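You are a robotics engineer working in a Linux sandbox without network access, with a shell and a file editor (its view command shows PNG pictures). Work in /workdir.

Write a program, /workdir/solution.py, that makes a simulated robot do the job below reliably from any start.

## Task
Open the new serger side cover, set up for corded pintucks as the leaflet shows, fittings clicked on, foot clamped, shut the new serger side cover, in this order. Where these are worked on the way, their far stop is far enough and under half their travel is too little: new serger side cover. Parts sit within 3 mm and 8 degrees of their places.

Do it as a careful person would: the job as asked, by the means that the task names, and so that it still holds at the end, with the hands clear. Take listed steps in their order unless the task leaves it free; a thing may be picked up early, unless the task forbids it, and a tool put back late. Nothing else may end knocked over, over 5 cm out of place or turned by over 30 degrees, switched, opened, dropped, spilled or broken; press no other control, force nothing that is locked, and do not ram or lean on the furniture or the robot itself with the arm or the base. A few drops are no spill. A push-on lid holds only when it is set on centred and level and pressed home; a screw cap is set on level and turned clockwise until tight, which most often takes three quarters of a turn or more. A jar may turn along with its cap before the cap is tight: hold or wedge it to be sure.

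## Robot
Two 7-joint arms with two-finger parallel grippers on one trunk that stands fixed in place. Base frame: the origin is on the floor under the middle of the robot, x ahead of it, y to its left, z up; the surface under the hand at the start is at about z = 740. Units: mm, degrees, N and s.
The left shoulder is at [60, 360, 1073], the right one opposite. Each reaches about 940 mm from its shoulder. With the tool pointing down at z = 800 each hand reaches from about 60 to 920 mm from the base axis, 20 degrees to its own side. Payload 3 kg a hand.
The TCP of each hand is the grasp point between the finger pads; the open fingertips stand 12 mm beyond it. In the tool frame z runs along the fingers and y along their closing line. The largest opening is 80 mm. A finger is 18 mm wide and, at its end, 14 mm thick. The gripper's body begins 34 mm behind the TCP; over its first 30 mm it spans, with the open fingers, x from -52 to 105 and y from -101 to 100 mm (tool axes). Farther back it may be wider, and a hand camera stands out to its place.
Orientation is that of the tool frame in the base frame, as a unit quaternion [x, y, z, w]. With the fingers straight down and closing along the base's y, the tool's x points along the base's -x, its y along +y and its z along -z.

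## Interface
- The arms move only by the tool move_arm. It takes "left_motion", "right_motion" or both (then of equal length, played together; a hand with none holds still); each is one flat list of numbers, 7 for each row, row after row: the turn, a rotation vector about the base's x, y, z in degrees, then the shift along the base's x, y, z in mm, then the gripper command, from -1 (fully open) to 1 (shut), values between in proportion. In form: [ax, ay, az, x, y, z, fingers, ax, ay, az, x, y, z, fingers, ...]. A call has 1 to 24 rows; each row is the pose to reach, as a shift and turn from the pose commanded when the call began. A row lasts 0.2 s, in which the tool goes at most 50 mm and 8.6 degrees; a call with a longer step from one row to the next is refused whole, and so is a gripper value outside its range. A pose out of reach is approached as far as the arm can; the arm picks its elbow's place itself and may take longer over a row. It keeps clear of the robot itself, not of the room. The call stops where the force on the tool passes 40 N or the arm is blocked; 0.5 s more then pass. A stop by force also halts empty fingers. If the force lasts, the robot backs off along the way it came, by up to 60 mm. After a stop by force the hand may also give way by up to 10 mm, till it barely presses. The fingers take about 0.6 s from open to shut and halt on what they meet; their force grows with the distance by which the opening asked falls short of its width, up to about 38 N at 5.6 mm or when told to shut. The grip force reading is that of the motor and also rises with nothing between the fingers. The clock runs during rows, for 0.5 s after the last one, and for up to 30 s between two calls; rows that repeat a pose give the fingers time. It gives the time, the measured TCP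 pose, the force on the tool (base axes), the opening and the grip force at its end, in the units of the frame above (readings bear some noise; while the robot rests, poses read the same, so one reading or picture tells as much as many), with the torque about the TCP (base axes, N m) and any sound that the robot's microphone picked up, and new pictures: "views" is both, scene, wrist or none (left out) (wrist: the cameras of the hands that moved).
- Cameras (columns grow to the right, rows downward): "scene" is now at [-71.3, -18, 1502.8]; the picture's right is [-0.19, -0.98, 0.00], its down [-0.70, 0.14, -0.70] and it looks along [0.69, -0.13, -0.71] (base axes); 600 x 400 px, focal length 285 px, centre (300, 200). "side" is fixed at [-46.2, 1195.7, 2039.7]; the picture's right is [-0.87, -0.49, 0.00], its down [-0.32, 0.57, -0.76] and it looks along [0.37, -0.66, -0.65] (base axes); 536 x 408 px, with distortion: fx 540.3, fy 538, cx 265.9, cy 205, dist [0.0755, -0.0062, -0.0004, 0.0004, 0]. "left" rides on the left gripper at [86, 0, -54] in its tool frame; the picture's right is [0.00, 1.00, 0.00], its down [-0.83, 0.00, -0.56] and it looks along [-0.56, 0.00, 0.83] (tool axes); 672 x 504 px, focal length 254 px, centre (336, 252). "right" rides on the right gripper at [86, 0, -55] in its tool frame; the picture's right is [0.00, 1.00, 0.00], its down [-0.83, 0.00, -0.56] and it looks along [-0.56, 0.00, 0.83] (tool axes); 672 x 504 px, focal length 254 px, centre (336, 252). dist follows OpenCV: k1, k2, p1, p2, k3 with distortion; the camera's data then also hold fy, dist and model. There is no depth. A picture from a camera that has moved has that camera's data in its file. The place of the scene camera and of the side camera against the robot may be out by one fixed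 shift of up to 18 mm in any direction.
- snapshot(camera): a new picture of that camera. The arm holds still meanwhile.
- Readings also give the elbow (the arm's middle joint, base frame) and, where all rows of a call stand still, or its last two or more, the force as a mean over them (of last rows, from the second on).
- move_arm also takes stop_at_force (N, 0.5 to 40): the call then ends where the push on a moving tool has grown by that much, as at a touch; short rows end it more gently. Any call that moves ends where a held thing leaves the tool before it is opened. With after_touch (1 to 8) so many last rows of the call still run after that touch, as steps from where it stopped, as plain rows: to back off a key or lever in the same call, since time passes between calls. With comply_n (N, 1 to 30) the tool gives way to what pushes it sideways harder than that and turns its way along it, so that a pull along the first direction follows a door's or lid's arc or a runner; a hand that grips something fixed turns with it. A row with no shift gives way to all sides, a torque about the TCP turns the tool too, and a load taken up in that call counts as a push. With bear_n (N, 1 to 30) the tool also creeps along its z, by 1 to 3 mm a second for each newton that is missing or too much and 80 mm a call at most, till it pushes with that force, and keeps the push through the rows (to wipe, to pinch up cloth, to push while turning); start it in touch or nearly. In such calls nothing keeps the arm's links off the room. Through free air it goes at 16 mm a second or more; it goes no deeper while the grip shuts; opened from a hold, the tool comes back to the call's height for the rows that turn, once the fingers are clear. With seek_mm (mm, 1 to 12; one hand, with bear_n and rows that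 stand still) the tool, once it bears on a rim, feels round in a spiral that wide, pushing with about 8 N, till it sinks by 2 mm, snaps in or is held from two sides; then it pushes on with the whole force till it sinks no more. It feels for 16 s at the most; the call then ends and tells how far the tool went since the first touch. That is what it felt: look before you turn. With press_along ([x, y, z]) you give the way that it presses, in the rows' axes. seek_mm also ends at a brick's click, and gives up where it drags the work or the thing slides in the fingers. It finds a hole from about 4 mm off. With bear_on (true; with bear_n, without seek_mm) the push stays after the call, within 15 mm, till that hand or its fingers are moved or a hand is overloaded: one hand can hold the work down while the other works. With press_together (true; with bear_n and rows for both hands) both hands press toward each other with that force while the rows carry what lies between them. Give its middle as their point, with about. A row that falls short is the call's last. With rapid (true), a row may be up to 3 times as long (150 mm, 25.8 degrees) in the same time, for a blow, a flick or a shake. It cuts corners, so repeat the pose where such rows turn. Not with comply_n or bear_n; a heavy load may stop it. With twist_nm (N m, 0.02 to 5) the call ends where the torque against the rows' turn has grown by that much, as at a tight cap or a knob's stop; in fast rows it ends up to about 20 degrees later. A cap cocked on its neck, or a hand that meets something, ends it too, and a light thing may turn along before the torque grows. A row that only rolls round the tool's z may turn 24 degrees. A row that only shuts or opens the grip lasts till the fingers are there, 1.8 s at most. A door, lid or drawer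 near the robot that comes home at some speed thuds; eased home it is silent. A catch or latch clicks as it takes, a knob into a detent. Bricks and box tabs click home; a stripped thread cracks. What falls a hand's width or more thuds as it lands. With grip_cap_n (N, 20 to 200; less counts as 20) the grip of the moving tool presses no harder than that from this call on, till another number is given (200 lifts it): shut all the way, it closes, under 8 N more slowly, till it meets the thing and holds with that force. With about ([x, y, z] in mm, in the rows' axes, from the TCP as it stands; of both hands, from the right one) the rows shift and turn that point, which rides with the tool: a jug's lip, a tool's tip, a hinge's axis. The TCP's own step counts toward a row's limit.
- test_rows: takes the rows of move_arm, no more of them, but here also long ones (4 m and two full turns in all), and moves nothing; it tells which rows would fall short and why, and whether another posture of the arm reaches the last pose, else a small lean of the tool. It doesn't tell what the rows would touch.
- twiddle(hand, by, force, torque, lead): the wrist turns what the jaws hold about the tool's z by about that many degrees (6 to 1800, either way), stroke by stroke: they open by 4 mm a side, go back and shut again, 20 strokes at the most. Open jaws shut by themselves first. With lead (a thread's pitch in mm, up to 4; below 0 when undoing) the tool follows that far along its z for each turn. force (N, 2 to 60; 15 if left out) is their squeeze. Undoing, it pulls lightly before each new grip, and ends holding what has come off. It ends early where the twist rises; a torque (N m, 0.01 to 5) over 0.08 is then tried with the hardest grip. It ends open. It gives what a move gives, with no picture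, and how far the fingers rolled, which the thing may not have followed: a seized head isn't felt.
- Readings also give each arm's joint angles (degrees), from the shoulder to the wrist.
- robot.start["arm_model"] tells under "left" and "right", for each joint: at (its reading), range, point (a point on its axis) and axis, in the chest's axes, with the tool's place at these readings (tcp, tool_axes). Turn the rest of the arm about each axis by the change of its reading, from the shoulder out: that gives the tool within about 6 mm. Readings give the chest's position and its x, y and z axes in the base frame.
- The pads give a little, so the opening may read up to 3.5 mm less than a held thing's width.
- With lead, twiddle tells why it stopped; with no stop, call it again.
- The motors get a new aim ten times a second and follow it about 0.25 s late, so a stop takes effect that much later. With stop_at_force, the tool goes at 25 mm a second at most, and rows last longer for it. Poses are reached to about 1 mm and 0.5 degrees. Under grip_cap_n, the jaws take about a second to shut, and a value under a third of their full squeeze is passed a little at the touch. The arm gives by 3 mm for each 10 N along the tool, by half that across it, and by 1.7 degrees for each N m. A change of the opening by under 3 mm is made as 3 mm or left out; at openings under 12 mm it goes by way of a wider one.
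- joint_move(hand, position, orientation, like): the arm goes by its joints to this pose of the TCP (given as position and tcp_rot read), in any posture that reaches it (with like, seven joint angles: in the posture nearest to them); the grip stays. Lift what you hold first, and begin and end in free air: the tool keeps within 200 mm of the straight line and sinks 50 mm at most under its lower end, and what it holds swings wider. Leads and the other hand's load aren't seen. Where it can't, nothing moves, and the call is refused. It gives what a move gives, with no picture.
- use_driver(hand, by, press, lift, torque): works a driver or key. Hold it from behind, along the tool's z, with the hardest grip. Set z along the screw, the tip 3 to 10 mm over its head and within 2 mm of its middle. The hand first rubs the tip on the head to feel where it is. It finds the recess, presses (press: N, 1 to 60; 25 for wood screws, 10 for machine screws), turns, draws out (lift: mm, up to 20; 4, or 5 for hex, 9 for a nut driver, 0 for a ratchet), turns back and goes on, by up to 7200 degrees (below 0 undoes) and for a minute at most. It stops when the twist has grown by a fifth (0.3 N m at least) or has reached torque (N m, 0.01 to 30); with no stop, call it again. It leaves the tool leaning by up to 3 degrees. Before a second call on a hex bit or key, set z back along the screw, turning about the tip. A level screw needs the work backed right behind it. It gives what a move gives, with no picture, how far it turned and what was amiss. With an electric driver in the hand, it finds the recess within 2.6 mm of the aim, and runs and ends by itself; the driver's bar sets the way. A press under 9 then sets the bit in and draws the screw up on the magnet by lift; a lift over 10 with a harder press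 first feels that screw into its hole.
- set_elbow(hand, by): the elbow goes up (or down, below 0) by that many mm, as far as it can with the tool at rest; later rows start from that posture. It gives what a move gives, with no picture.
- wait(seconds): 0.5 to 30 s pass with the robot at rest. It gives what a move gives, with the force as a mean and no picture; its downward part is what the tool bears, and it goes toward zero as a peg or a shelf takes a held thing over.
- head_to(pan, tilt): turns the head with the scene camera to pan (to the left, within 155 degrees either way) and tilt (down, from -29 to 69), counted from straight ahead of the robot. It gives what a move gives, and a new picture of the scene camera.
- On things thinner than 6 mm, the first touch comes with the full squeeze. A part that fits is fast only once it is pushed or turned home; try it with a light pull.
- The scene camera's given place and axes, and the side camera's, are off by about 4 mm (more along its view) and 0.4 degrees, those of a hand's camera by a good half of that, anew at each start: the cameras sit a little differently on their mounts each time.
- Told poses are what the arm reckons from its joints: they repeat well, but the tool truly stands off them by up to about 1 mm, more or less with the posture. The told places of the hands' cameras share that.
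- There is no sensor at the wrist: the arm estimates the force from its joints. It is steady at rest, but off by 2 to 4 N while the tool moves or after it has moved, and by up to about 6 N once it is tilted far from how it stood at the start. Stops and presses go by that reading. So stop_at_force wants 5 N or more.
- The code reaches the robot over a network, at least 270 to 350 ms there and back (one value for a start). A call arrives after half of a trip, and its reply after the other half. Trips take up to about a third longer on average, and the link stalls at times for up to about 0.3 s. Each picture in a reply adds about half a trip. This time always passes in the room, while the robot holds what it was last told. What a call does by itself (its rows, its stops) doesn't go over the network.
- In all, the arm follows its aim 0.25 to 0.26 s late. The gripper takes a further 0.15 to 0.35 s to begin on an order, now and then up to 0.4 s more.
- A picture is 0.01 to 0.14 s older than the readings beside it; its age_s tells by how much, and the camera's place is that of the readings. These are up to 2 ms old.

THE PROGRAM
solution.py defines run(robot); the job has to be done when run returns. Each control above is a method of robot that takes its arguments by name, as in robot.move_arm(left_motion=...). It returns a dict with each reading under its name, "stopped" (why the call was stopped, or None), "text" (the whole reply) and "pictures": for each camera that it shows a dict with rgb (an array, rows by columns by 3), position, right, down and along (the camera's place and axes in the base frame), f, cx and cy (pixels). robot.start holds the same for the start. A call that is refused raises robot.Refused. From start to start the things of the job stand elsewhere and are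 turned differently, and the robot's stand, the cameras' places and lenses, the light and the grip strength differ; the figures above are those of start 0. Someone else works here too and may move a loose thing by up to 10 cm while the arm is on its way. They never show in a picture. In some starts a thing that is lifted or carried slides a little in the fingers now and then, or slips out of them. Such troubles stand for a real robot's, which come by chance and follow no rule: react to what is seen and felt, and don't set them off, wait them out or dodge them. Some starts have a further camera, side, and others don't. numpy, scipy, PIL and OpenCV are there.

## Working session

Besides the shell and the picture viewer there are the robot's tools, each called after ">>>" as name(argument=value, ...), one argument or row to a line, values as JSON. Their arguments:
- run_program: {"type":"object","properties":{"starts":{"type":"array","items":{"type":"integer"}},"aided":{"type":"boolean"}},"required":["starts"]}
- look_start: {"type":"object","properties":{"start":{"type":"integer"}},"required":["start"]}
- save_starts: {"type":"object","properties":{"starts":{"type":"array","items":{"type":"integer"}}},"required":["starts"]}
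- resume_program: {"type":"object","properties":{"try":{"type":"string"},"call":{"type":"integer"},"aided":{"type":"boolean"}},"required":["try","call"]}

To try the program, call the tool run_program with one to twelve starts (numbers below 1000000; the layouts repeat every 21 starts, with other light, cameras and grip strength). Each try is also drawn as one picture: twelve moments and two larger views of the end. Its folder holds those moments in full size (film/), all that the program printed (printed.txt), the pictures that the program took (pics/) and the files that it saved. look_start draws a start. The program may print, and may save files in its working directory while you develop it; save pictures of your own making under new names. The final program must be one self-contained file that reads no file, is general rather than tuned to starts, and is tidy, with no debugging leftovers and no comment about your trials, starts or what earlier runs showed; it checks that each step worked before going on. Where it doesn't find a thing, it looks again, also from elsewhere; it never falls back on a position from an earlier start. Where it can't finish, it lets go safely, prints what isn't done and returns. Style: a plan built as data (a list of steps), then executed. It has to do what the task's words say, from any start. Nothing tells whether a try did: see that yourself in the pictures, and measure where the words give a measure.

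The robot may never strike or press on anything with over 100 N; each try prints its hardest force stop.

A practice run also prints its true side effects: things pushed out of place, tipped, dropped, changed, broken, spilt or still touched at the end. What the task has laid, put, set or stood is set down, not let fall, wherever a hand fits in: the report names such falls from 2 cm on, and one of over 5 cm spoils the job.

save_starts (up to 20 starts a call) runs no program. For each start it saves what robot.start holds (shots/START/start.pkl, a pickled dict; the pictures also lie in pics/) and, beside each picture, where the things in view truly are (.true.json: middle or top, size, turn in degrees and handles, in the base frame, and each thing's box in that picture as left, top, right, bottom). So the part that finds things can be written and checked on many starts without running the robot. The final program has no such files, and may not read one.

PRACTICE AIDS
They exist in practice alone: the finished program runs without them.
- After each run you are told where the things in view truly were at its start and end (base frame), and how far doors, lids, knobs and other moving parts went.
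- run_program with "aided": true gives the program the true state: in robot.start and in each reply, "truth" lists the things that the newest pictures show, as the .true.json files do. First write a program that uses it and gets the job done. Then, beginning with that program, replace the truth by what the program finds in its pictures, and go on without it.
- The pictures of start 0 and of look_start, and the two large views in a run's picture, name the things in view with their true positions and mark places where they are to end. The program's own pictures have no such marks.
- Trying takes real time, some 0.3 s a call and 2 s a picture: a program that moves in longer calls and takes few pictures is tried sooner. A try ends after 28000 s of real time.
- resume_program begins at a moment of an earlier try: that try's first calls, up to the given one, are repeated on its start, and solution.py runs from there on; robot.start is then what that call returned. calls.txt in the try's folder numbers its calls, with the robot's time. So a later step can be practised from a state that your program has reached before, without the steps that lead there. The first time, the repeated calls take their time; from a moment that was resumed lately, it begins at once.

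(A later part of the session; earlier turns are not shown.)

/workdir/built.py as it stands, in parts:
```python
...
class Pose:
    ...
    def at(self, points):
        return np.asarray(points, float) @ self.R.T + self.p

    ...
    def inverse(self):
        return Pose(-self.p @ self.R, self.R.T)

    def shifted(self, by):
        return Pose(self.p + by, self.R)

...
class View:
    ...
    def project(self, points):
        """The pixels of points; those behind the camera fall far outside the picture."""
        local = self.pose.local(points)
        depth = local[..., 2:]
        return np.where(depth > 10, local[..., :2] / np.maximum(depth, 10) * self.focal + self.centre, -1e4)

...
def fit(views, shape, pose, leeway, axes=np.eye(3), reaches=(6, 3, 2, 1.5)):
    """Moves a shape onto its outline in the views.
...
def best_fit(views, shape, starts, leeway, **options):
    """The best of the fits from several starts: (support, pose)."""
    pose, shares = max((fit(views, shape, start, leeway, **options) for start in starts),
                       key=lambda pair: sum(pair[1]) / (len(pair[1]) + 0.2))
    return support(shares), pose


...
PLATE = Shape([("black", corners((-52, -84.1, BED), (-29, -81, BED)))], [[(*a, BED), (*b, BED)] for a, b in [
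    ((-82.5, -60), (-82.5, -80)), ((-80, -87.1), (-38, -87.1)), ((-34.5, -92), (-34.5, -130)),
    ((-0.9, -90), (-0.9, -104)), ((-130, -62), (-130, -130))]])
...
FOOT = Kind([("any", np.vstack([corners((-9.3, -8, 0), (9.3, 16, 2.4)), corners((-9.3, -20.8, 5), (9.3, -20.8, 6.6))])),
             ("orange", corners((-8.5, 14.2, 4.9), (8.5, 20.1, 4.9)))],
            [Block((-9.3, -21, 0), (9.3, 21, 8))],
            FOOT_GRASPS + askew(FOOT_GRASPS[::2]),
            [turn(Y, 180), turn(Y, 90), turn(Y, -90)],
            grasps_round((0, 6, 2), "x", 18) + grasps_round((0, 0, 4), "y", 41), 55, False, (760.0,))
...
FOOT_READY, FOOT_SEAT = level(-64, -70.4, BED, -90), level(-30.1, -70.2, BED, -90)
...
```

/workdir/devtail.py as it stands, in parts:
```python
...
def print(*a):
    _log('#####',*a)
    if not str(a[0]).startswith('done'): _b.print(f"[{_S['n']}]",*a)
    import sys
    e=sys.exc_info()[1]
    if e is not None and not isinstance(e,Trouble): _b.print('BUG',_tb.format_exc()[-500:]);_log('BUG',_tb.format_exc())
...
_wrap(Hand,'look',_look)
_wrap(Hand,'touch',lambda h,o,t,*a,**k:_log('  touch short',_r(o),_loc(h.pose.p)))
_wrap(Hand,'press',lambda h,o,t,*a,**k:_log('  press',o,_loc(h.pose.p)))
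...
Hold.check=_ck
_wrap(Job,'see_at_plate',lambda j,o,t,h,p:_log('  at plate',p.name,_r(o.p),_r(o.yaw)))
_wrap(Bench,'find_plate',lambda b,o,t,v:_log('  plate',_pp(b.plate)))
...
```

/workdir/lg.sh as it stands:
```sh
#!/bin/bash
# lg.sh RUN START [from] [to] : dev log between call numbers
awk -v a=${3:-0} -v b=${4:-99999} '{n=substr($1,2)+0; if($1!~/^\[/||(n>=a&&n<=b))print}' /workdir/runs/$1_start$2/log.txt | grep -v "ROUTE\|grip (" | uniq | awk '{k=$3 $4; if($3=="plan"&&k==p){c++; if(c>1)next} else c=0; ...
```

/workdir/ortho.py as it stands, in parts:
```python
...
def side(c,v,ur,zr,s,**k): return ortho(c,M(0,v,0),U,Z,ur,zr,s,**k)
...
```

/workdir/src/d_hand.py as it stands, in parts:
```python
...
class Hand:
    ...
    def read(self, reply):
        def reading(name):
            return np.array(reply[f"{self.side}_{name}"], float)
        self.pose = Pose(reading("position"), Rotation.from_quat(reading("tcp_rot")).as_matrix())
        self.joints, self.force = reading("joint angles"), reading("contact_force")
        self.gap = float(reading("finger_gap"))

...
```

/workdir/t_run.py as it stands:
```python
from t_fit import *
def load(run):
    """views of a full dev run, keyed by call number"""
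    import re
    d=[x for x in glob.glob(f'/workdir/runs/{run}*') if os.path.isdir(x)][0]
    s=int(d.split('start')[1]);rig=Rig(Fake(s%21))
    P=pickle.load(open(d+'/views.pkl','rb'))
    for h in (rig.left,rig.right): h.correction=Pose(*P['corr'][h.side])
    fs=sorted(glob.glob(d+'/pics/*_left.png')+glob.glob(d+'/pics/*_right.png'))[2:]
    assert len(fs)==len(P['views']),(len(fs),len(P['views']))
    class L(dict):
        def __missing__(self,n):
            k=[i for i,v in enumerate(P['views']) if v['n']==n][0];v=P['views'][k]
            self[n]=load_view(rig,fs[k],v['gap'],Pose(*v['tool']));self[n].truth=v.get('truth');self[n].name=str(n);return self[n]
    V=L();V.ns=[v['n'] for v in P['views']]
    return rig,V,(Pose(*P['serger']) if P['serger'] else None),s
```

```bash
cd /workdir; for s in 117 118 119 120 121 122 123 124 125 126 127 128; do echo $s; grep -E "  plate|at plate foot|touch short" runs/052_start$s/log.txt | awk '/plate/{c++} c>=1 && c<=8' | cut -d' ' -f5- | tr '\n' ';' | sed 's/lean 0//g;s/at plate//g;s/touch short/T/g;s/yaw //g' | cut -c1-420; echo; done; cat src/e_eye.py src/f_mount.py
```

```text
117
plate [0.4, -1.1, -0.5] -0.0 ; foot [-64.8, -70.1, 855.5] -89.2;T 2.4 [-83.1, -71.4, 869.4];plate [0.1, -1.3, -0.4] -0.0 ; foot [-29.0, -70.5, 855.4] -90.2;plate [-0.3, -1.4, 0.0] -0.0 ; foot [-29.7, -70.4, 855.0] -90.2;T 2.6 [-49.4, -71.5, 869.6];plate [0.0, -1.1, -0.4] 0.0 ; foot [-30.2, -70.7, 855.4] -89.9;

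118
plate [-0.2, -1.6, 0.6] 0.1 ; foot [-62.9, -69.7, 854.4] -90.6;T 3.8 [-82.1, -71.2, 870.8];plate [0.0, -1.4, 1.0] -0.1 ; foot [-29.4, -70.2, 854.0] -87.7;plate [-0.4, -1.5, 1.0] -0.1 ; foot [-29.4, -70.9, 854.0] -88.6;T 3.8 [-49.8, -72.7, 870.7];plate [-0.0, -1.6, 0.9] -0.1 ; foot [-31.4, -70.7, 854.1] -86.9;

119
plate [-0.2, -0.0, -0.9] -0.1 ; foot [-65.1, -70.7, 855.9] -90.9;T 2.7 [-84.4, -70.1, 869.7];plate [0.2, -0.3, -0.5] -0.2 ; foot [-29.2, -70.3, 855.5] -88.8;plate [-0.1, -0.0, -0.5] -0.2 ; foot [-30.2, -70.3, 855.5] -88.7;T 2.4 [-49.4, -70.4, 869.4];plate [0.1, 0.1, -0.6] -0.1 ; foot [-30.0, -70.4, 855.6] -88.8;

120
plate [0.2, -0.7, 0.2] -0.0 ; foot [-63.3, -69.0, 854.8] -89.8;T 2.6 [-81.7, -69.4, 869.6];plate [-0.2, -0.4, 0.7] 0.1 ; foot [-29.0, -70.4, 854.3] -88.2;T 2.5 [-49.3, -70.9, 869.7];plate [-0.1, -0.3, 0.3] 0.0 ; foot [-30.4, -70.3, 854.7] -88.4;plate [-0.1, -0.4, 0.1] -0.0 ; foot [-30.9, -70.2, 854.9] -88.7;T 2.8 [-49.7, -70.8, 869.8];

121
plate [0.2, -0.2, -0.2] -0.0 ; foot [-63.8, -69.7, 855.2] -89.5;T 2.8 [-83.3, -69.5, 869.7];plate [0.6, -0.5, -0.1] -0.2 ; foot [-29.1, -70.3, 855.1] -88.7;plate [0.2, -0.3, -0.4] -0.1 ; foot [-30.2, -70.6, 855.4] -89.3;T 2.2 [-49.1, -70.8, 869.2];plate [0.7, -0.6, -0.3] -0.3 ; foot [-30.1, -70.1, 855.3] -87.7;

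122
plate [1.1, -0.6, 0.2] -0.1 ; foot [-64.4, -70.1, 854.8] -89.7;T 3.7 [-82.5, -70.7, 870.7];plate [0.8, -0.9, 0.2] -0.1 ; foot [-30.6, -70.2, 854.8] -91.2;plate [0.8, -0.9, 0.2] -0.0 ; foot [-29.4, -70.5, 854.8] -90.0;T 3.4 [-47.6, -71.7, 870.4];plate [1.0, -1.0, 0.2] -0.0 ; foot [-29.6, -70.5, 854.8] -89.8;

123
plate [-0.5, -0.3, -0.0] 0.2 ; foot [-63.7, -69.7, 855.0] -90.2;T 3.1 [-83.1, -70.0, 870.1];plate [-0.0, -0.3, -0.1] 0.0 ; foot [-29.6, -70.4, 855.1] -88.9;plate [-0.1, -0.5, -0.1] 0.0 ; foot [-29.6, -70.4, 855.1] -88.9;T 3.0 [-48.2, -71.2, 870.0];plate [-0.0, -0.2, -0.0] -0.1 ; foot [-29.6, -70.3, 855.0] -88.6;

124
plate [0.2, 0.1, 0.0] -0.2 ; foot [-64.4, -70.2, 855.0] -90.1;T 2.4 [-83.6, -69.8, 869.4];plate [0.3, 0.0, -0.1] -0.2 ; foot [-30.2, -69.7, 855.1] -88.8;plate [0.3, -0.0, -0.1] -0.2 ; foot [-29.9, -69.6, 855.1] -88.4;T 2.4 [-49.0, -70.2, 869.4];plate [-0.1, 0.2, 0.2] -0.2 ; foot [-29.7, -69.6, 854.8] -88.0;

125
plate [0.8, -1.0, -0.3] -0.1 ; foot [-65.1, -70.5, 855.3] -89.3;T 3.1 [-82.9, -72.1, 870.0];plate [0.6, -0.7, -0.2] -0.0 ; foot [-30.6, -70.7, 855.2] -89.8;plate [0.5, -0.9, -0.1] -0.1 ; foot [-29.9, -70.7, 855.1] -89.2;T 3.1 [-48.1, -71.7, 870.1];plate [0.4, -1.1, -0.4] -0.0 ; foot [-30.2, -71.1, 855.4] -89.0;

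126

127
plate [0.2, 0.1, -0.2] -0.0 ; foot [-63.7, -70.6, 855.2] -90.6;T 2.9 [-82.3, -70.3, 869.9];plate [0.6, 0.2, 0.1] -0.2 ; foot [-29.5, -70.2, 854.9] -88.9;plate [0.5, 0.0, 0.1] -0.1 ; foot [-29.6, -70.3, 854.9] -89.9;T 2.9 [-48.8, -69.7, 869.8];plate [0.4, -0.0, -0.1] -0.0 ; foot [-30.5, -70.1, 855.1] -89.2;

128
plate [-1.1, 0.2, 0.4] 0.2 ; foot [-64.1, -70.0, 854.6] -90.5;T 2.9 [-83.9, -70.0, 869.9];plate [-0.4, 0.2, 0.2] 0.1 ; foot [-30.8, -70.7, 854.8] -89.3;plate [-0.2, 0.0, 0.4] -0.0 ; foot [-30.6, -70.7, 854.6] -89.4;T 2.8 [-50.0, -70.6, 869.8];plate [-0.1, -0.2, 0.1] -0.1 ; foot [-29.4, -70.8, 854.9] -89.0;



# ---------------------------------------------------------------- seeing

COLOURS = {"red": (0.70, 0.25, 0.26), "orange": (0.52, 0.25, 0.09), "yellow": (0.56, 0.45, 0.11),
           "blue": (0.15, 0.30, 0.43), "purple": (0.17, 0.08, 0.25), "wood": (0.80, 0.63, 0.47)}
DARKEST = {"grey": 0.54, "black": 0.25}


class View:
    """A picture from a hand's camera."""

    def __init__(self, hand, picture):
        axes = np.array([picture[name] for name in ("right", "down", "along")], float).T
        self.hand, self.told = hand, Pose(hand.pose.at(HAND_CAMERA.p), Rotation.from_matrix(axes).as_matrix())
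        self.pose, self.tool, self.gap = self.told @ hand.correction, hand.pose, hand.gap
        self.focal, self.centre = picture["f"], vec(picture["cx"], picture["cy"]) - 0.5
        self.raw = np.asarray(picture["rgb"], np.uint8)
        self.clear = self.uncovered(hand.gap)
        shown = self.raw[self.clear][::7].astype(np.float32)
        sums = shown.sum(1)
        self.white = np.median(shown[sums >= np.percentile(sums, 75)], axis=0)
        self.masks = {}

    def uncovered(self, gap):
        """Where the hand's own fingers and body don't hide the room."""
        mask = np.ones(self.raw.shape[:2], np.uint8)
        pieces = [corners((-20, -40, -40), (21, 40, -33))]
        for side in (1, -1):
            pad = corners((-10, -1, -7), (10, 15, 13))
            shank = np.vstack([corners((-11, 4, -7), (11, 15, -5)), corners((-12, 10, -36), (12, 29, -30))])
            pieces += [(piece + (0, gap / 2, 0)) * (1, side, 1) for piece in (pad, shank)]
        for piece in pieces:
            local = HAND_CAMERA.local(piece)
            pixels = local[:, :2] / local[:, 2:] * self.focal + self.centre
            cv2.fillConvexPoly(mask, cv2.convexHull(pixels.round().astype(np.int32)), 0)
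        mask[int(self.centre[1] + 0.8 * self.focal):] = 0
        return cv2.erode(mask, np.ones((5, 5), np.uint8), borderValue=0) > 0

    def project(self, points):
        """The pixels of points; those behind the camera fall far outside the picture."""
        local = self.pose.local(points)
        depth = local[..., 2:]
        return np.where(depth > 10, local[..., :2] / np.maximum(depth, 10) * self.focal + self.centre, -1e4)

    def rays(self, pixels):
        flat = (np.asarray(pixels, float) - self.centre) / self.focal
        return unit(np.concatenate([flat, np.ones_like(flat[..., :1])], -1) @ self.pose.R.T)

    def at_height(self, pixels, z):
        rays = self.rays(pixels)
        return self.pose.p + rays * (z - self.pose.p[2]) / np.minimum(rays[..., 2:], -1e-3)

    def shows(self, pixels, mask=None):
        """Whether the pixels lie in the uncovered part of the picture, or in a mask."""
        rows, columns = self.clear.shape
        column, row = np.moveaxis(np.clip(pixels + 0.5, 0, (columns - 1, rows - 1)).astype(int), -1, 0)
        return (self.clear if mask is None else mask)[row, column]

    def covered_by(self, solids):
        mask = np.zeros(self.clear.shape, np.uint8)
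        for pixels in (self.project(solid.corners()) for solid in solids):
            if pixels.min() > -5e3:
                cv2.fillConvexPoly(mask, cv2.convexHull(np.int32(pixels)), 1)
        return mask > 0

    def tinted(self, colour, points):
        """Whether the picture has a colour where these points would be."""
        if colour not in self.masks:
            self.masks[colour] = looks(self.raw / self.white, colour) & self.clear
        return self.shows(self.project(points), self.masks[colour])

    def compare(self, earlier):
        """Marks as "new" what stands out in this view, but didn't in an earlier one from the same place."""
        def standing_out(rgb):
            rgb = cv2.GaussianBlur(np.float32(rgb), (0, 0), 0.8)
            return np.abs(rgb - cv2.medianBlur(np.uint8(np.clip(rgb * 200, 0, 255)), 61) / 200).max(-1)
        pixels = np.moveaxis(np.indices(self.clear.shape)[::-1], 0, -1)
        before = earlier.colours(earlier.project(self.at_height(pixels, TABLE)))
        rise = standing_out(self.raw / self.white) - ndimage.maximum_filter(standing_out(before), 3)
        self.masks["new"] = (rise > 0.04) & self.clear

    def colours(self, pixels):
        """The colours at rows of pixels, as shares of white."""
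        return cv2.remap(self.raw, np.float32(pixels), None, cv2.INTER_LINEAR) / self.white


def strength(rgb, colour):
    """How much of a colour there is: about 1 on it and 0 beside it, in proportion where they mix."""
    if colour in DARKEST:
        return rgb.mean(-1) * -1.6
    chroma = vec(*COLOURS[colour]) - np.mean(COLOURS[colour])
    return rgb @ (chroma / (chroma @ chroma))


def looks(rgb, colour, leeway=1.0):
    """Which of the colours could be this one, in any light or shade."""
    hsv = cv2.cvtColor(np.float32(rgb).reshape(1, -1, 3), cv2.COLOR_RGB2HSV).reshape(rgb.shape)
    hue, saturation, value = np.moveaxis(hsv, -1, 0)
    if colour in DARKEST:
        return (value < DARKEST[colour] * leeway) & (saturation * value < 0.08 * leeway)
    own_hue, own_saturation, _ = cv2.cvtColor(np.float32([[COLOURS[colour]]]), cv2.COLOR_RGB2HSV)[0, 0]
    spread = 12 if own_hue < 60 or colour == "red" else 30
    return ((np.abs(wrapped(hue - own_hue)) < spread * leeway) & (saturation * value > 0.05 / leeway) &
            (saturation > 0.5 * own_saturation / leeway ** 2) & (saturation < 1.55 * own_saturation * leeway))


# ---------------------------------------------------------------- how the cameras sit on the hands

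PAD_EDGES = np.array([[(9, 1, 8.8), (9, 8, 8.8)], [(9, 9.35, 7), (9, 9.35, -4)],
                      [(7, 9.35, -5.15), (-7, 9.35, -5.15)], [(-9, 1, -5.85), (-9, 8, -5.85)]])


def matches(views):
    """Pixels that show the same spots, for each pair of views that share enough of them."""
    sift, matcher = cv2.SIFT_create(1500, contrastThreshold=0.015, enable_precise_upscale=True), cv2.BFMatcher()
    features, found = [], []
    for view in views:
        spots, codes = sift.detectAndCompute(cv2.cvtColor(view.raw, cv2.COLOR_RGB2GRAY), np.uint8(view.clear))
        if len(spots) > 8:
            features.append((view, np.array([spot.pt for spot in spots]), codes))
    for (a, spots_a, codes_a), (b, spots_b, codes_b) in itertools.combinations(features, 2):
        pairs = np.array([(best.queryIdx, best.trainIdx) for best, second in matcher.knnMatch(codes_a, codes_b, k=2)
                          if best.distance < 0.75 * second.distance], int).reshape(-1, 2)
        here, there = spots_a[pairs[:, 0]], spots_b[pairs[:, 1]]
        near = np.abs(passing(a, here, b, there)) < 4
        if near.sum() >= 6 and np.linalg.norm(a.pose.p - b.pose.p) > 25:
            found.append((a, here[near], b, there[near]))
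    return found


def passing(a, here, b, there):
    """By how many pixels the rays of two views miss each other."""
    base, rays_a, rays_b = b.pose.p - a.pose.p, a.rays(here), b.rays(there)
    spread = np.sum(np.cross(base, rays_a) ** 2 + np.cross(base, rays_b) ** 2, 1)
    return a.focal * np.cross(rays_a, rays_b) @ base / np.sqrt(spread + 1e-9)


def shift_by_fingers(hand, views):
    """Where the camera sits, going by the edges of the open fingers' pads in its views."""
    own = [view for view in views if view.hand is hand]
    still = copy.copy(own[0])
    still.raw, still.clear = np.uint8(np.median([view.raw for view in own], axis=0)), np.ones_like(still.clear)
    still.pose = HAND_CAMERA @ hand.correction
    pad = PAD_EDGES + (0, still.gap / 2, 0)
    seen, shares = fit([still], Shape(edges=np.vstack([pad, pad * (1, -1, 1)])), ORIGIN, (5, 5, 5, 0, 0, 0),
                       reaches=(8, 4, 2, 2))
    return hand.correction.p - seen.p @ HAND_CAMERA.R if support(shares) > 0.6 else None


def calibrate(hands, views):
    """Finds how each camera sits on its hand. Returns the matches that it went by."""
    found, shifts = matches(views), [None] * len(hands)

    def misses(x):
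        for hand, shift, six in zip(hands, shifts, x.reshape(-1, 6)):
            hand.correction = Pose(six[:3] if shift is None else shift, from_vector(six[3:] / 10))
        for view in views:
            view.pose = view.told @ view.hand.correction
        return np.concatenate([x * 0.1] + [passing(*match) for match in found])
    x = np.zeros(6 * len(hands))
    for _ in range(2):
        x = least_squares(misses, x, loss="cauchy", f_scale=0.3).x
        misses(x)
        shifts = [shift_by_fingers(hand, views) for hand in hands]
    misses(x)
    return found
```

```bash
cd /workdir; export OMP_NUM_THREADS=1; cat > t_tmp.py <<'E'
from t_run import *
import re
rows=[]
for s,ns in ((118,(129,147,167)),(117,None),(122,None)):
    rig,V,F,_=load(f'052_start{s}')
    if ns is None: ns=[int(l[1:].split()[0]) for l in open(f'runs/052_start{s}/log.txt') if 'at plate foot' in l][1:4]
    row=[]
    for n in ns:
        v=V[n];pl,sh=fit([v],PLATE,F,(2,2,1,0,0,.5),reaches=(5,3,2,1.5))
        c=v.project(pl.at((-28,-70,860))).round().astype(int)
        S=5;half=50
        M=np.array([[S,0,-(c[0]-half)*S],[0,S,-(c[1]-half)*S]],float)
        im=cv2.warpAffine(np.uint8(np.clip(v.raw/v.white*220,0,255)),M,(2*half*S,2*half*S),flags=cv2.INTER_CUBIC)
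        cv2.putText(im,f'{s} {n}',(2,12),0,0.5,(255,0,0));row.append(im)
    rows.append(np.hstack(row))
cv2.imwrite('v/a.png',np.vstack(rows)[...,::-1])
E
python t_tmp.py
```

```text
(no output)
```

View /workdir/v/a.png

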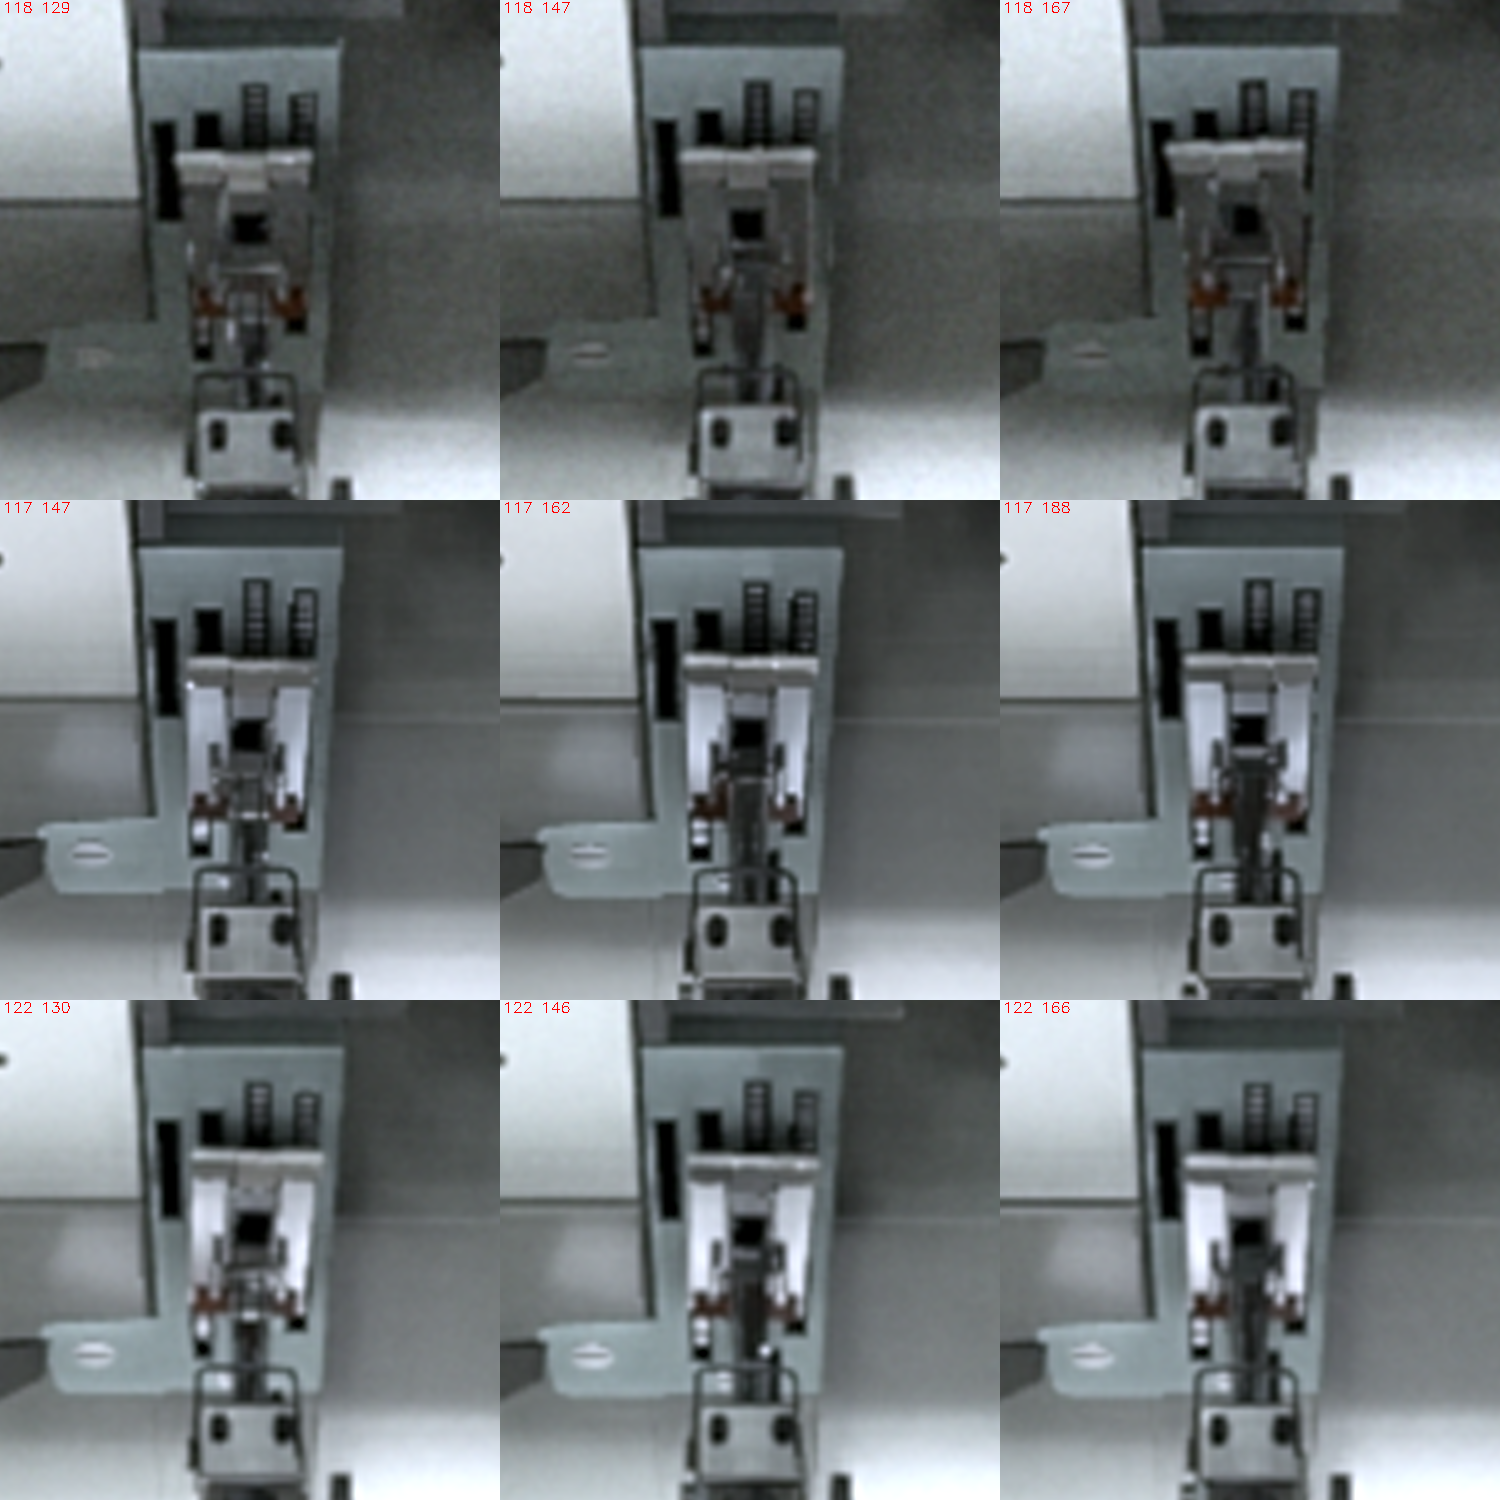

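```bash
cd /workdir; export OMP_NUM_THREADS=1; cat > t_foot.py <<'E'
from t_run import *
import re
runs=sorted(d.split('/')[1] for d in glob.glob('runs/0[45]*_start*') if d[5:8] in('045','047','051','052') and os.path.exists(d+'/views.pkl'))
A=[]
for run in runs:
    L=open(f'runs/{run}/log.txt').read().splitlines()
    k=[i for i,l in enumerate(L) if 'done: try the foot' in l and 'not done' not in l]
    if not k: continue
    ns=[(int(l[1:].split()[0]),l.split('foot ')[1]) for l in L[:k[0]] if 'at plate foot' in l][-3:]
    try: rig,V,F,_=load(run)
    except Exception as e: print(run,'ERR');continue
    out=[];row=[]
    for n,old in ns:
        v=V[n];pl,sh=fit([v],PLATE,F,(2,2,1,0,0,.5),reaches=(5,3,2,1.5))
        starts=[pl@FOOT_SEAT.shifted(by*X) for by in (0,-3,3)]
        sc,p=best_fit([v],FOOT.shape,starts,(3,3,0,0,0,4),reaches=(6,4,2,1.5));q=pl.inverse()@p
        out.append(f"{eval(old.split(']')[0]+']')[0]:.1f}>{q.p[0]:.1f},{q.p[1]:.1f}({sc:.2f})");row.append((eval(old.split(']')[0]+']')[0],q.p[0],q.p[1]))
    A.append(row[-1]);print(run,v.hand.side[0],f"z{pl.p[2]:+.1f}",*out)
A=np.array(A);print(np.median(A,0),A.std(0))
E
python t_foot.py
```

```text
045_start24 r z+0.4 -29.8>-29.8,-70.5(0.74) -29.0>-29.5,-70.5(0.67) -29.2>-29.8,-70.1(0.70)
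045_start25 r z-0.3 -30.2>-30.2,-70.7(0.72) -29.9>-30.0,-70.7(0.74) -30.1>-29.7,-71.3(0.74)
045_start26 r z-0.4 -30.2>-30.2,-70.9(0.72) -30.2>-29.7,-70.9(0.73) -30.0>-29.5,-71.0(0.72)
045_start34 r z-0.0 -29.4>-29.4,-71.0(0.75) -29.8>-29.6,-71.0(0.69) -29.6>-29.6,-71.4(0.75)
045_start36 r z-0.2 -29.4>-29.0,-70.4(0.68) -30.4>-29.7,-70.5(0.66) -29.9>-29.7,-71.2(0.71)
045_start37 r z+0.3 -30.1>-30.2,-70.7(0.83) -29.8>-29.6,-70.6(0.76) -29.2>-29.8,-70.7(0.70)
045_start38 l z+0.0 -29.2>-29.0,-69.8(0.75) -29.5>-29.4,-69.9(0.66) -29.7>-29.8,-69.6(0.62)
045_start40 r z-0.0 -29.9>-29.4,-70.2(0.66) -29.6>-29.4,-70.3(0.66) -30.1>-29.9,-70.1(0.62)
047_start42 r z-0.2 -29.5>-29.7,-70.2(0.80) -29.6>-29.5,-70.2(0.69) -29.8>-29.5,-70.2(0.86)
047_start43 r z-0.3 -29.6>-29.6,-70.8(0.76) -29.6>-29.4,-71.0(0.67) -29.9>-29.6,-71.0(0.71)
047_start44 r z-0.7 -29.3>-29.1,-71.1(0.82) -29.9>-29.4,-71.1(0.85) -30.6>-29.6,-71.2(0.76)
047_start48 r z+0.2 -29.6>-29.4,-70.4(0.67) -29.6>-29.4,-70.3(0.78) -29.6>-29.7,-70.6(0.71)
047_start50 r z+0.5 -29.1>-29.3,-69.9(0.79) -29.1>-29.8,-69.8(0.80) -29.2>-29.6,-69.9(0.69)
047_start51 r z+0.1 -30.0>-29.9,-70.5(0.75) -30.0>-29.8,-70.4(0.72) -29.6>-29.7,-70.7(0.76)
047_start52 r z-0.7 -30.1>-29.7,-70.3(0.80) -30.3>-29.6,-70.4(0.78) -30.0>-29.2,-70.7(0.80)
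047_start53 r z+0.0 -30.3>-30.5,-70.5(0.80) -29.2>-29.6,-70.4(0.74) -29.8>-29.7,-70.7(0.77)
047_start56 r z-0.2 -29.6>-29.1,-70.7(0.64) -29.7>-29.2,-70.7(0.71) -29.7>-29.5,-70.4(0.62)
047_start60 r z-0.1 -29.4>-29.1,-70.0(0.82) -30.3>-29.4,-70.6(0.84) -29.5>-29.3,-70.5(0.79)
051_start44 r z-0.3 -30.1>-29.3,-69.9(0.82) -29.9>-29.5,-69.7(0.68) -30.2>-29.8,-70.7(0.61)
051_start48 r z-0.2 -29.8>-29.5,-70.4(0.76) -30.3>-29.8,-70.5(0.78) -29.6>-29.4,-71.0(0.70)
051_start49 r z-0.4 -29.3>-29.0,-70.4(0.74) -29.9>-29.4,-70.4(0.73) -30.0>-29.5,-70.2(0.71)
051_start51 r z-0.3 -29.7>-29.8,-71.0(0.75) -30.0>-29.5,-70.8(0.62) -30.0>-29.7,-71.1(0.70)
051_start54 l z+0.0 -29.8>-30.2,-70.6(0.41) -29.5>-30.1,-70.2(0.00) -30.0>-30.1,-70.2(0.00)
052_start117 r z-0.4 -29.0>-28.4,-70.5(0.70) -29.7>-29.7,-70.4(0.67) -30.2>-29.7,-70.7(0.75)
052_start118 r z+0.9 -29.4>-30.5,-70.2(0.80) -29.4>-30.9,-70.9(0.83) -31.4>-32.4,-70.9(0.78)
052_start119 r z-0.6 -29.2>-28.6,-70.3(0.66) -30.2>-29.5,-70.3(0.66) -30.0>-29.3,-70.4(0.69)
052_start120 r z+0.6 -30.4>-30.7,-70.3(0.79) -30.9>-31.0,-70.2(0.84) -29.0>-29.7,-70.6(0.79)
052_start121 r z-0.3 -29.1>-29.0,-70.3(0.79) -30.2>-29.5,-70.6(0.67) -30.1>-29.5,-70.1(0.72)
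052_start122 l z+0.2 -30.6>-30.8,-70.2(0.72) -29.4>-29.8,-70.6(0.71) -29.6>-29.8,-70.5(0.71)
052_start123 r z-0.0 -29.6>-29.5,-70.4(0.80) -29.6>-29.5,-70.3(0.75) -29.6>-29.7,-70.3(0.79)
052_start124 r z+0.2 -30.2>-30.2,-69.7(0.64) -29.9>-29.8,-69.6(0.70) -29.7>-29.9,-69.6(0.70)
052_start125 r z-0.4 -30.6>-30.2,-70.7(0.72) -29.9>-29.7,-70.7(0.70) -30.2>-29.7,-71.1(0.75)
052_start127 r z-0.1 -29.5>-29.6,-70.2(0.72) -29.6>-29.9,-70.3(0.58) -30.5>-30.1,-70.1(0.68)
052_start128 r z+0.1 -30.8>-31.1,-70.7(0.86) -30.6>-31.0,-70.6(0.81) -29.4>-29.6,-70.8(0.82)
[-29.85       -29.69093945 -70.64159172] [0.44868127 0.50750729 0.46386159]
```

```bash
cd /workdir; export OMP_NUM_THREADS=1; grep -n "PAD_TIP\|(-9, 0, 12)\|on_serger\|handiest" src/*.py; sed -n 122,146p src/a_math.py
```

```text
src/b_body.py:32:PAD_MIDDLE, PAD_TIP = (0, 0, 3), (9, 0, 12)
src/j_work.py:81:    def on_serger(self, u, v, z, azimuth, tilt, tip=PAD_TIP):
src/j_work.py:93:    def handiest(self, way):
src/k_job.py:7:TOE_GRASP = placed(pointing(90, 48), vec(0, -16, 1.3), PAD_TIP)
src/k_job.py:31:        self.travel(hand, self.on_serger(-115, -70, 925, 0, 0, (0, 0, 0)))
src/k_job.py:91:        return self.handiest([self.bench.serger @ place @ TOE_GRASP for place in (FOOT_READY, FOOT_SEAT)])
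src/k_job.py:113:        return self.on_serger(u - 10, 37.2, z + 8 + lift, 90, -78, (-9, 0, 12))
src/k_job.py:147:        return guide @ placed(pointing(90, 40), vec(4, -1, height), PAD_TIP)
src/k_job.py:180:        top = placed(pointing(self.bench.serger.yaw, 40), guide.pose.at((4, 0, 15.3)), PAD_TIP)
src/k_job.py:228:            tops = (placed(pointing(azimuth + 180, tilt), crown, (-9, 0, 12))


def pointing(azimuth, tilt):
    """Tool axes with a level closing line, the fingers tilted from straight down toward the azimuth.

    The camera is under the fingers when the tilt is positive, and over them when it is negative.
    """
    return turn(Z, azimuth) @ turn(Y, 180.0 - tilt)


def placed(R, point, tip):
    """The tool pose that brings a spot of the tool to a point."""
    return Pose(point - R @ vec(*tip), R)


def spun(pose, degrees, centre):
    """A pose turned about the upright line through a point."""
    return Pose(centre, turn(Z, degrees)) @ pose.shifted(-centre)


def all_round(pose, centre, step):
    return [spun(pose, yaw, centre) for yaw in range(0, 360, step)]


def between(a, b, step=45.0, swing=8.0, fewest=1):
```

```bash
cd /workdir; grep -n "yellow" runs/052_start120/log.txt | head -5; N=45 W=200 ./lg.sh 052 120 325 420
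```

```text
22:[30 t52]   find yellow cone True [-51.4, -603.7, 740.0] yaw -20.0 lean 0 0.8s
187:[295 t620]   move yellow cone right tilt -50 -50 az 55 125 room 12 10 [0.0, 0.0, 160.0] pin 1 [153.0, -258.8, 953.0] yaw 105.0 lean 0 offset 0.0 [0.0, 0.0, 0.0] 1s
191:[301 t631]   measure approach yellow cone True [-51.6, -603.7, 740.0] yaw 35.0 lean 0 by [-0.2, -0.1, 0.0] [1.0]
192:[301 t631]   measure approach yellow cone True [-51.6, -603.8, 740.0] yaw 35.0 lean 0 by [0.0, -0.0, 0.0] [1.0, 1.0]
195:[305 t639]   HOLD yellow cone 40.0
[325 t694]   look left [-157.0, -28.3, 1200.0] az 15 tilt 22 gap 79.9
[328 t700]   look left [116.5, 21.5, 1220.1] az 20 tilt -20 gap 79.9
[331 t705]   look left [188.5, 218.5, 1199.9] az -60 tilt 10 gap 79.9
[333 t708]   look left [196.9, 66.7, 1199.9] az -105 tilt -8 gap 79.9
[338 t717]   look right [-294.5, -552.4, 1219.8] az 5 tilt 8 gap 79.6
[340 t721]   look right [-252.6, -291.1, 1199.7] az -5 tilt 22 gap 79.6
[343 t726]   look right [-54.8, -566.0, 1220.2] az -30 tilt -20 gap 79.6
[345 t731]   look right [-275.5, -878.9, 1199.7] az -20 tilt 10 gap 79.6
[348 t736]   look right [-174.7, -777.6, 1200.2] az 60 tilt 10 gap 79.6
[350 t739]   look right [-58.7, -692.3, 1199.6] az 105 tilt -8 gap 79.6
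[350 t739]   measure search reel True [-60.8, -337.1, 740.0] yaw -20.0 lean 0 by [0.2, -0.1, 0.0] [0.82, 0.86, 0.04, 0.0, 0.08, 0.89, 0.88, 0.82, 0.79, 0.85]
[350 t739]   measure search cap True [-136.4, -325.6, 740.0] yaw -20.0 lean 0 by [0.1, -0.1, 0.0] [1.0, 1.0, 1.0, 0.0, 0.0, 1.0, 1.0, 1.0, 1.0, 1.0]
[350 t739]   measure search bar True [264.3, -481.3, 750.1] yaw -49.6 lean 0 by [0.1, 0.2, -0.0] [0.63, 0.73, 0.75, 0.73, 0.62, 0.93, 0.86, 0.93]
[350 t739]   measure search orange cone True [64.8, -548.9, 740.0] yaw -20.0 lean 0 by [-0.1, -0.2, 0.0] [0.13, 0.99, 0.55, 0.0, 0.32, 0.97, 1.0, 0.95, 0.99, 0.97, 0.89]
[350 t739]   measure search blue cone True [77.9, -426.5, 740.0] yaw -20.0 lean 0 by [-0.8, -1.3, 0.0] [0.11, 0.34, 0.0, 0.04, 0.02, 0.73, 0.66, 0.68, 0.82, 0.73]
[350 t739]   candidates yellow cone 11 ['[100.4, -254.1, 976.9] yaw -84.3 lean 95'] 9s
[352 t755]   plan left [125.0, -211.4, 1092.0] az -10 tilt 0 None 0.0s [-3.0, -38.0, -0.0, 128.0, -0.0, 90.0, -3.0]
[352 t755]   plan left [103.8, -227.7, 1092.0] az -55 tilt 0 None 0.0s [-3.0, -38.0, -0.0, 128.0, -0.0, 90.0, -3.0]
[356 t763]   look left [76.9, -224.0, 1092.3] az -100 tilt -0 gap 79.9
[361 t773]   look left [112.8, -164.3, 1092.8] az 80 tilt -0 gap 79.9
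[361 t773]   candidates yellow cone 2 ['[100.3, -251.1, 977.0] yaw -82.6 lean 95'] 2s
[361 t773]   find yellow cone True [100.3, -251.1, 977.0] yaw -82.6 lean 95 1.5s
[361 t773] ##### trouble: put the yellow cone on the middle pin: no hand can bring the yellow cone to its place
[363 t788] ##### not done: put the yellow cone on the middle pin; put the orange cone on the left pin; put the blue cone on the right pin; put the cord reel on the front pin; click the cap on over the
```

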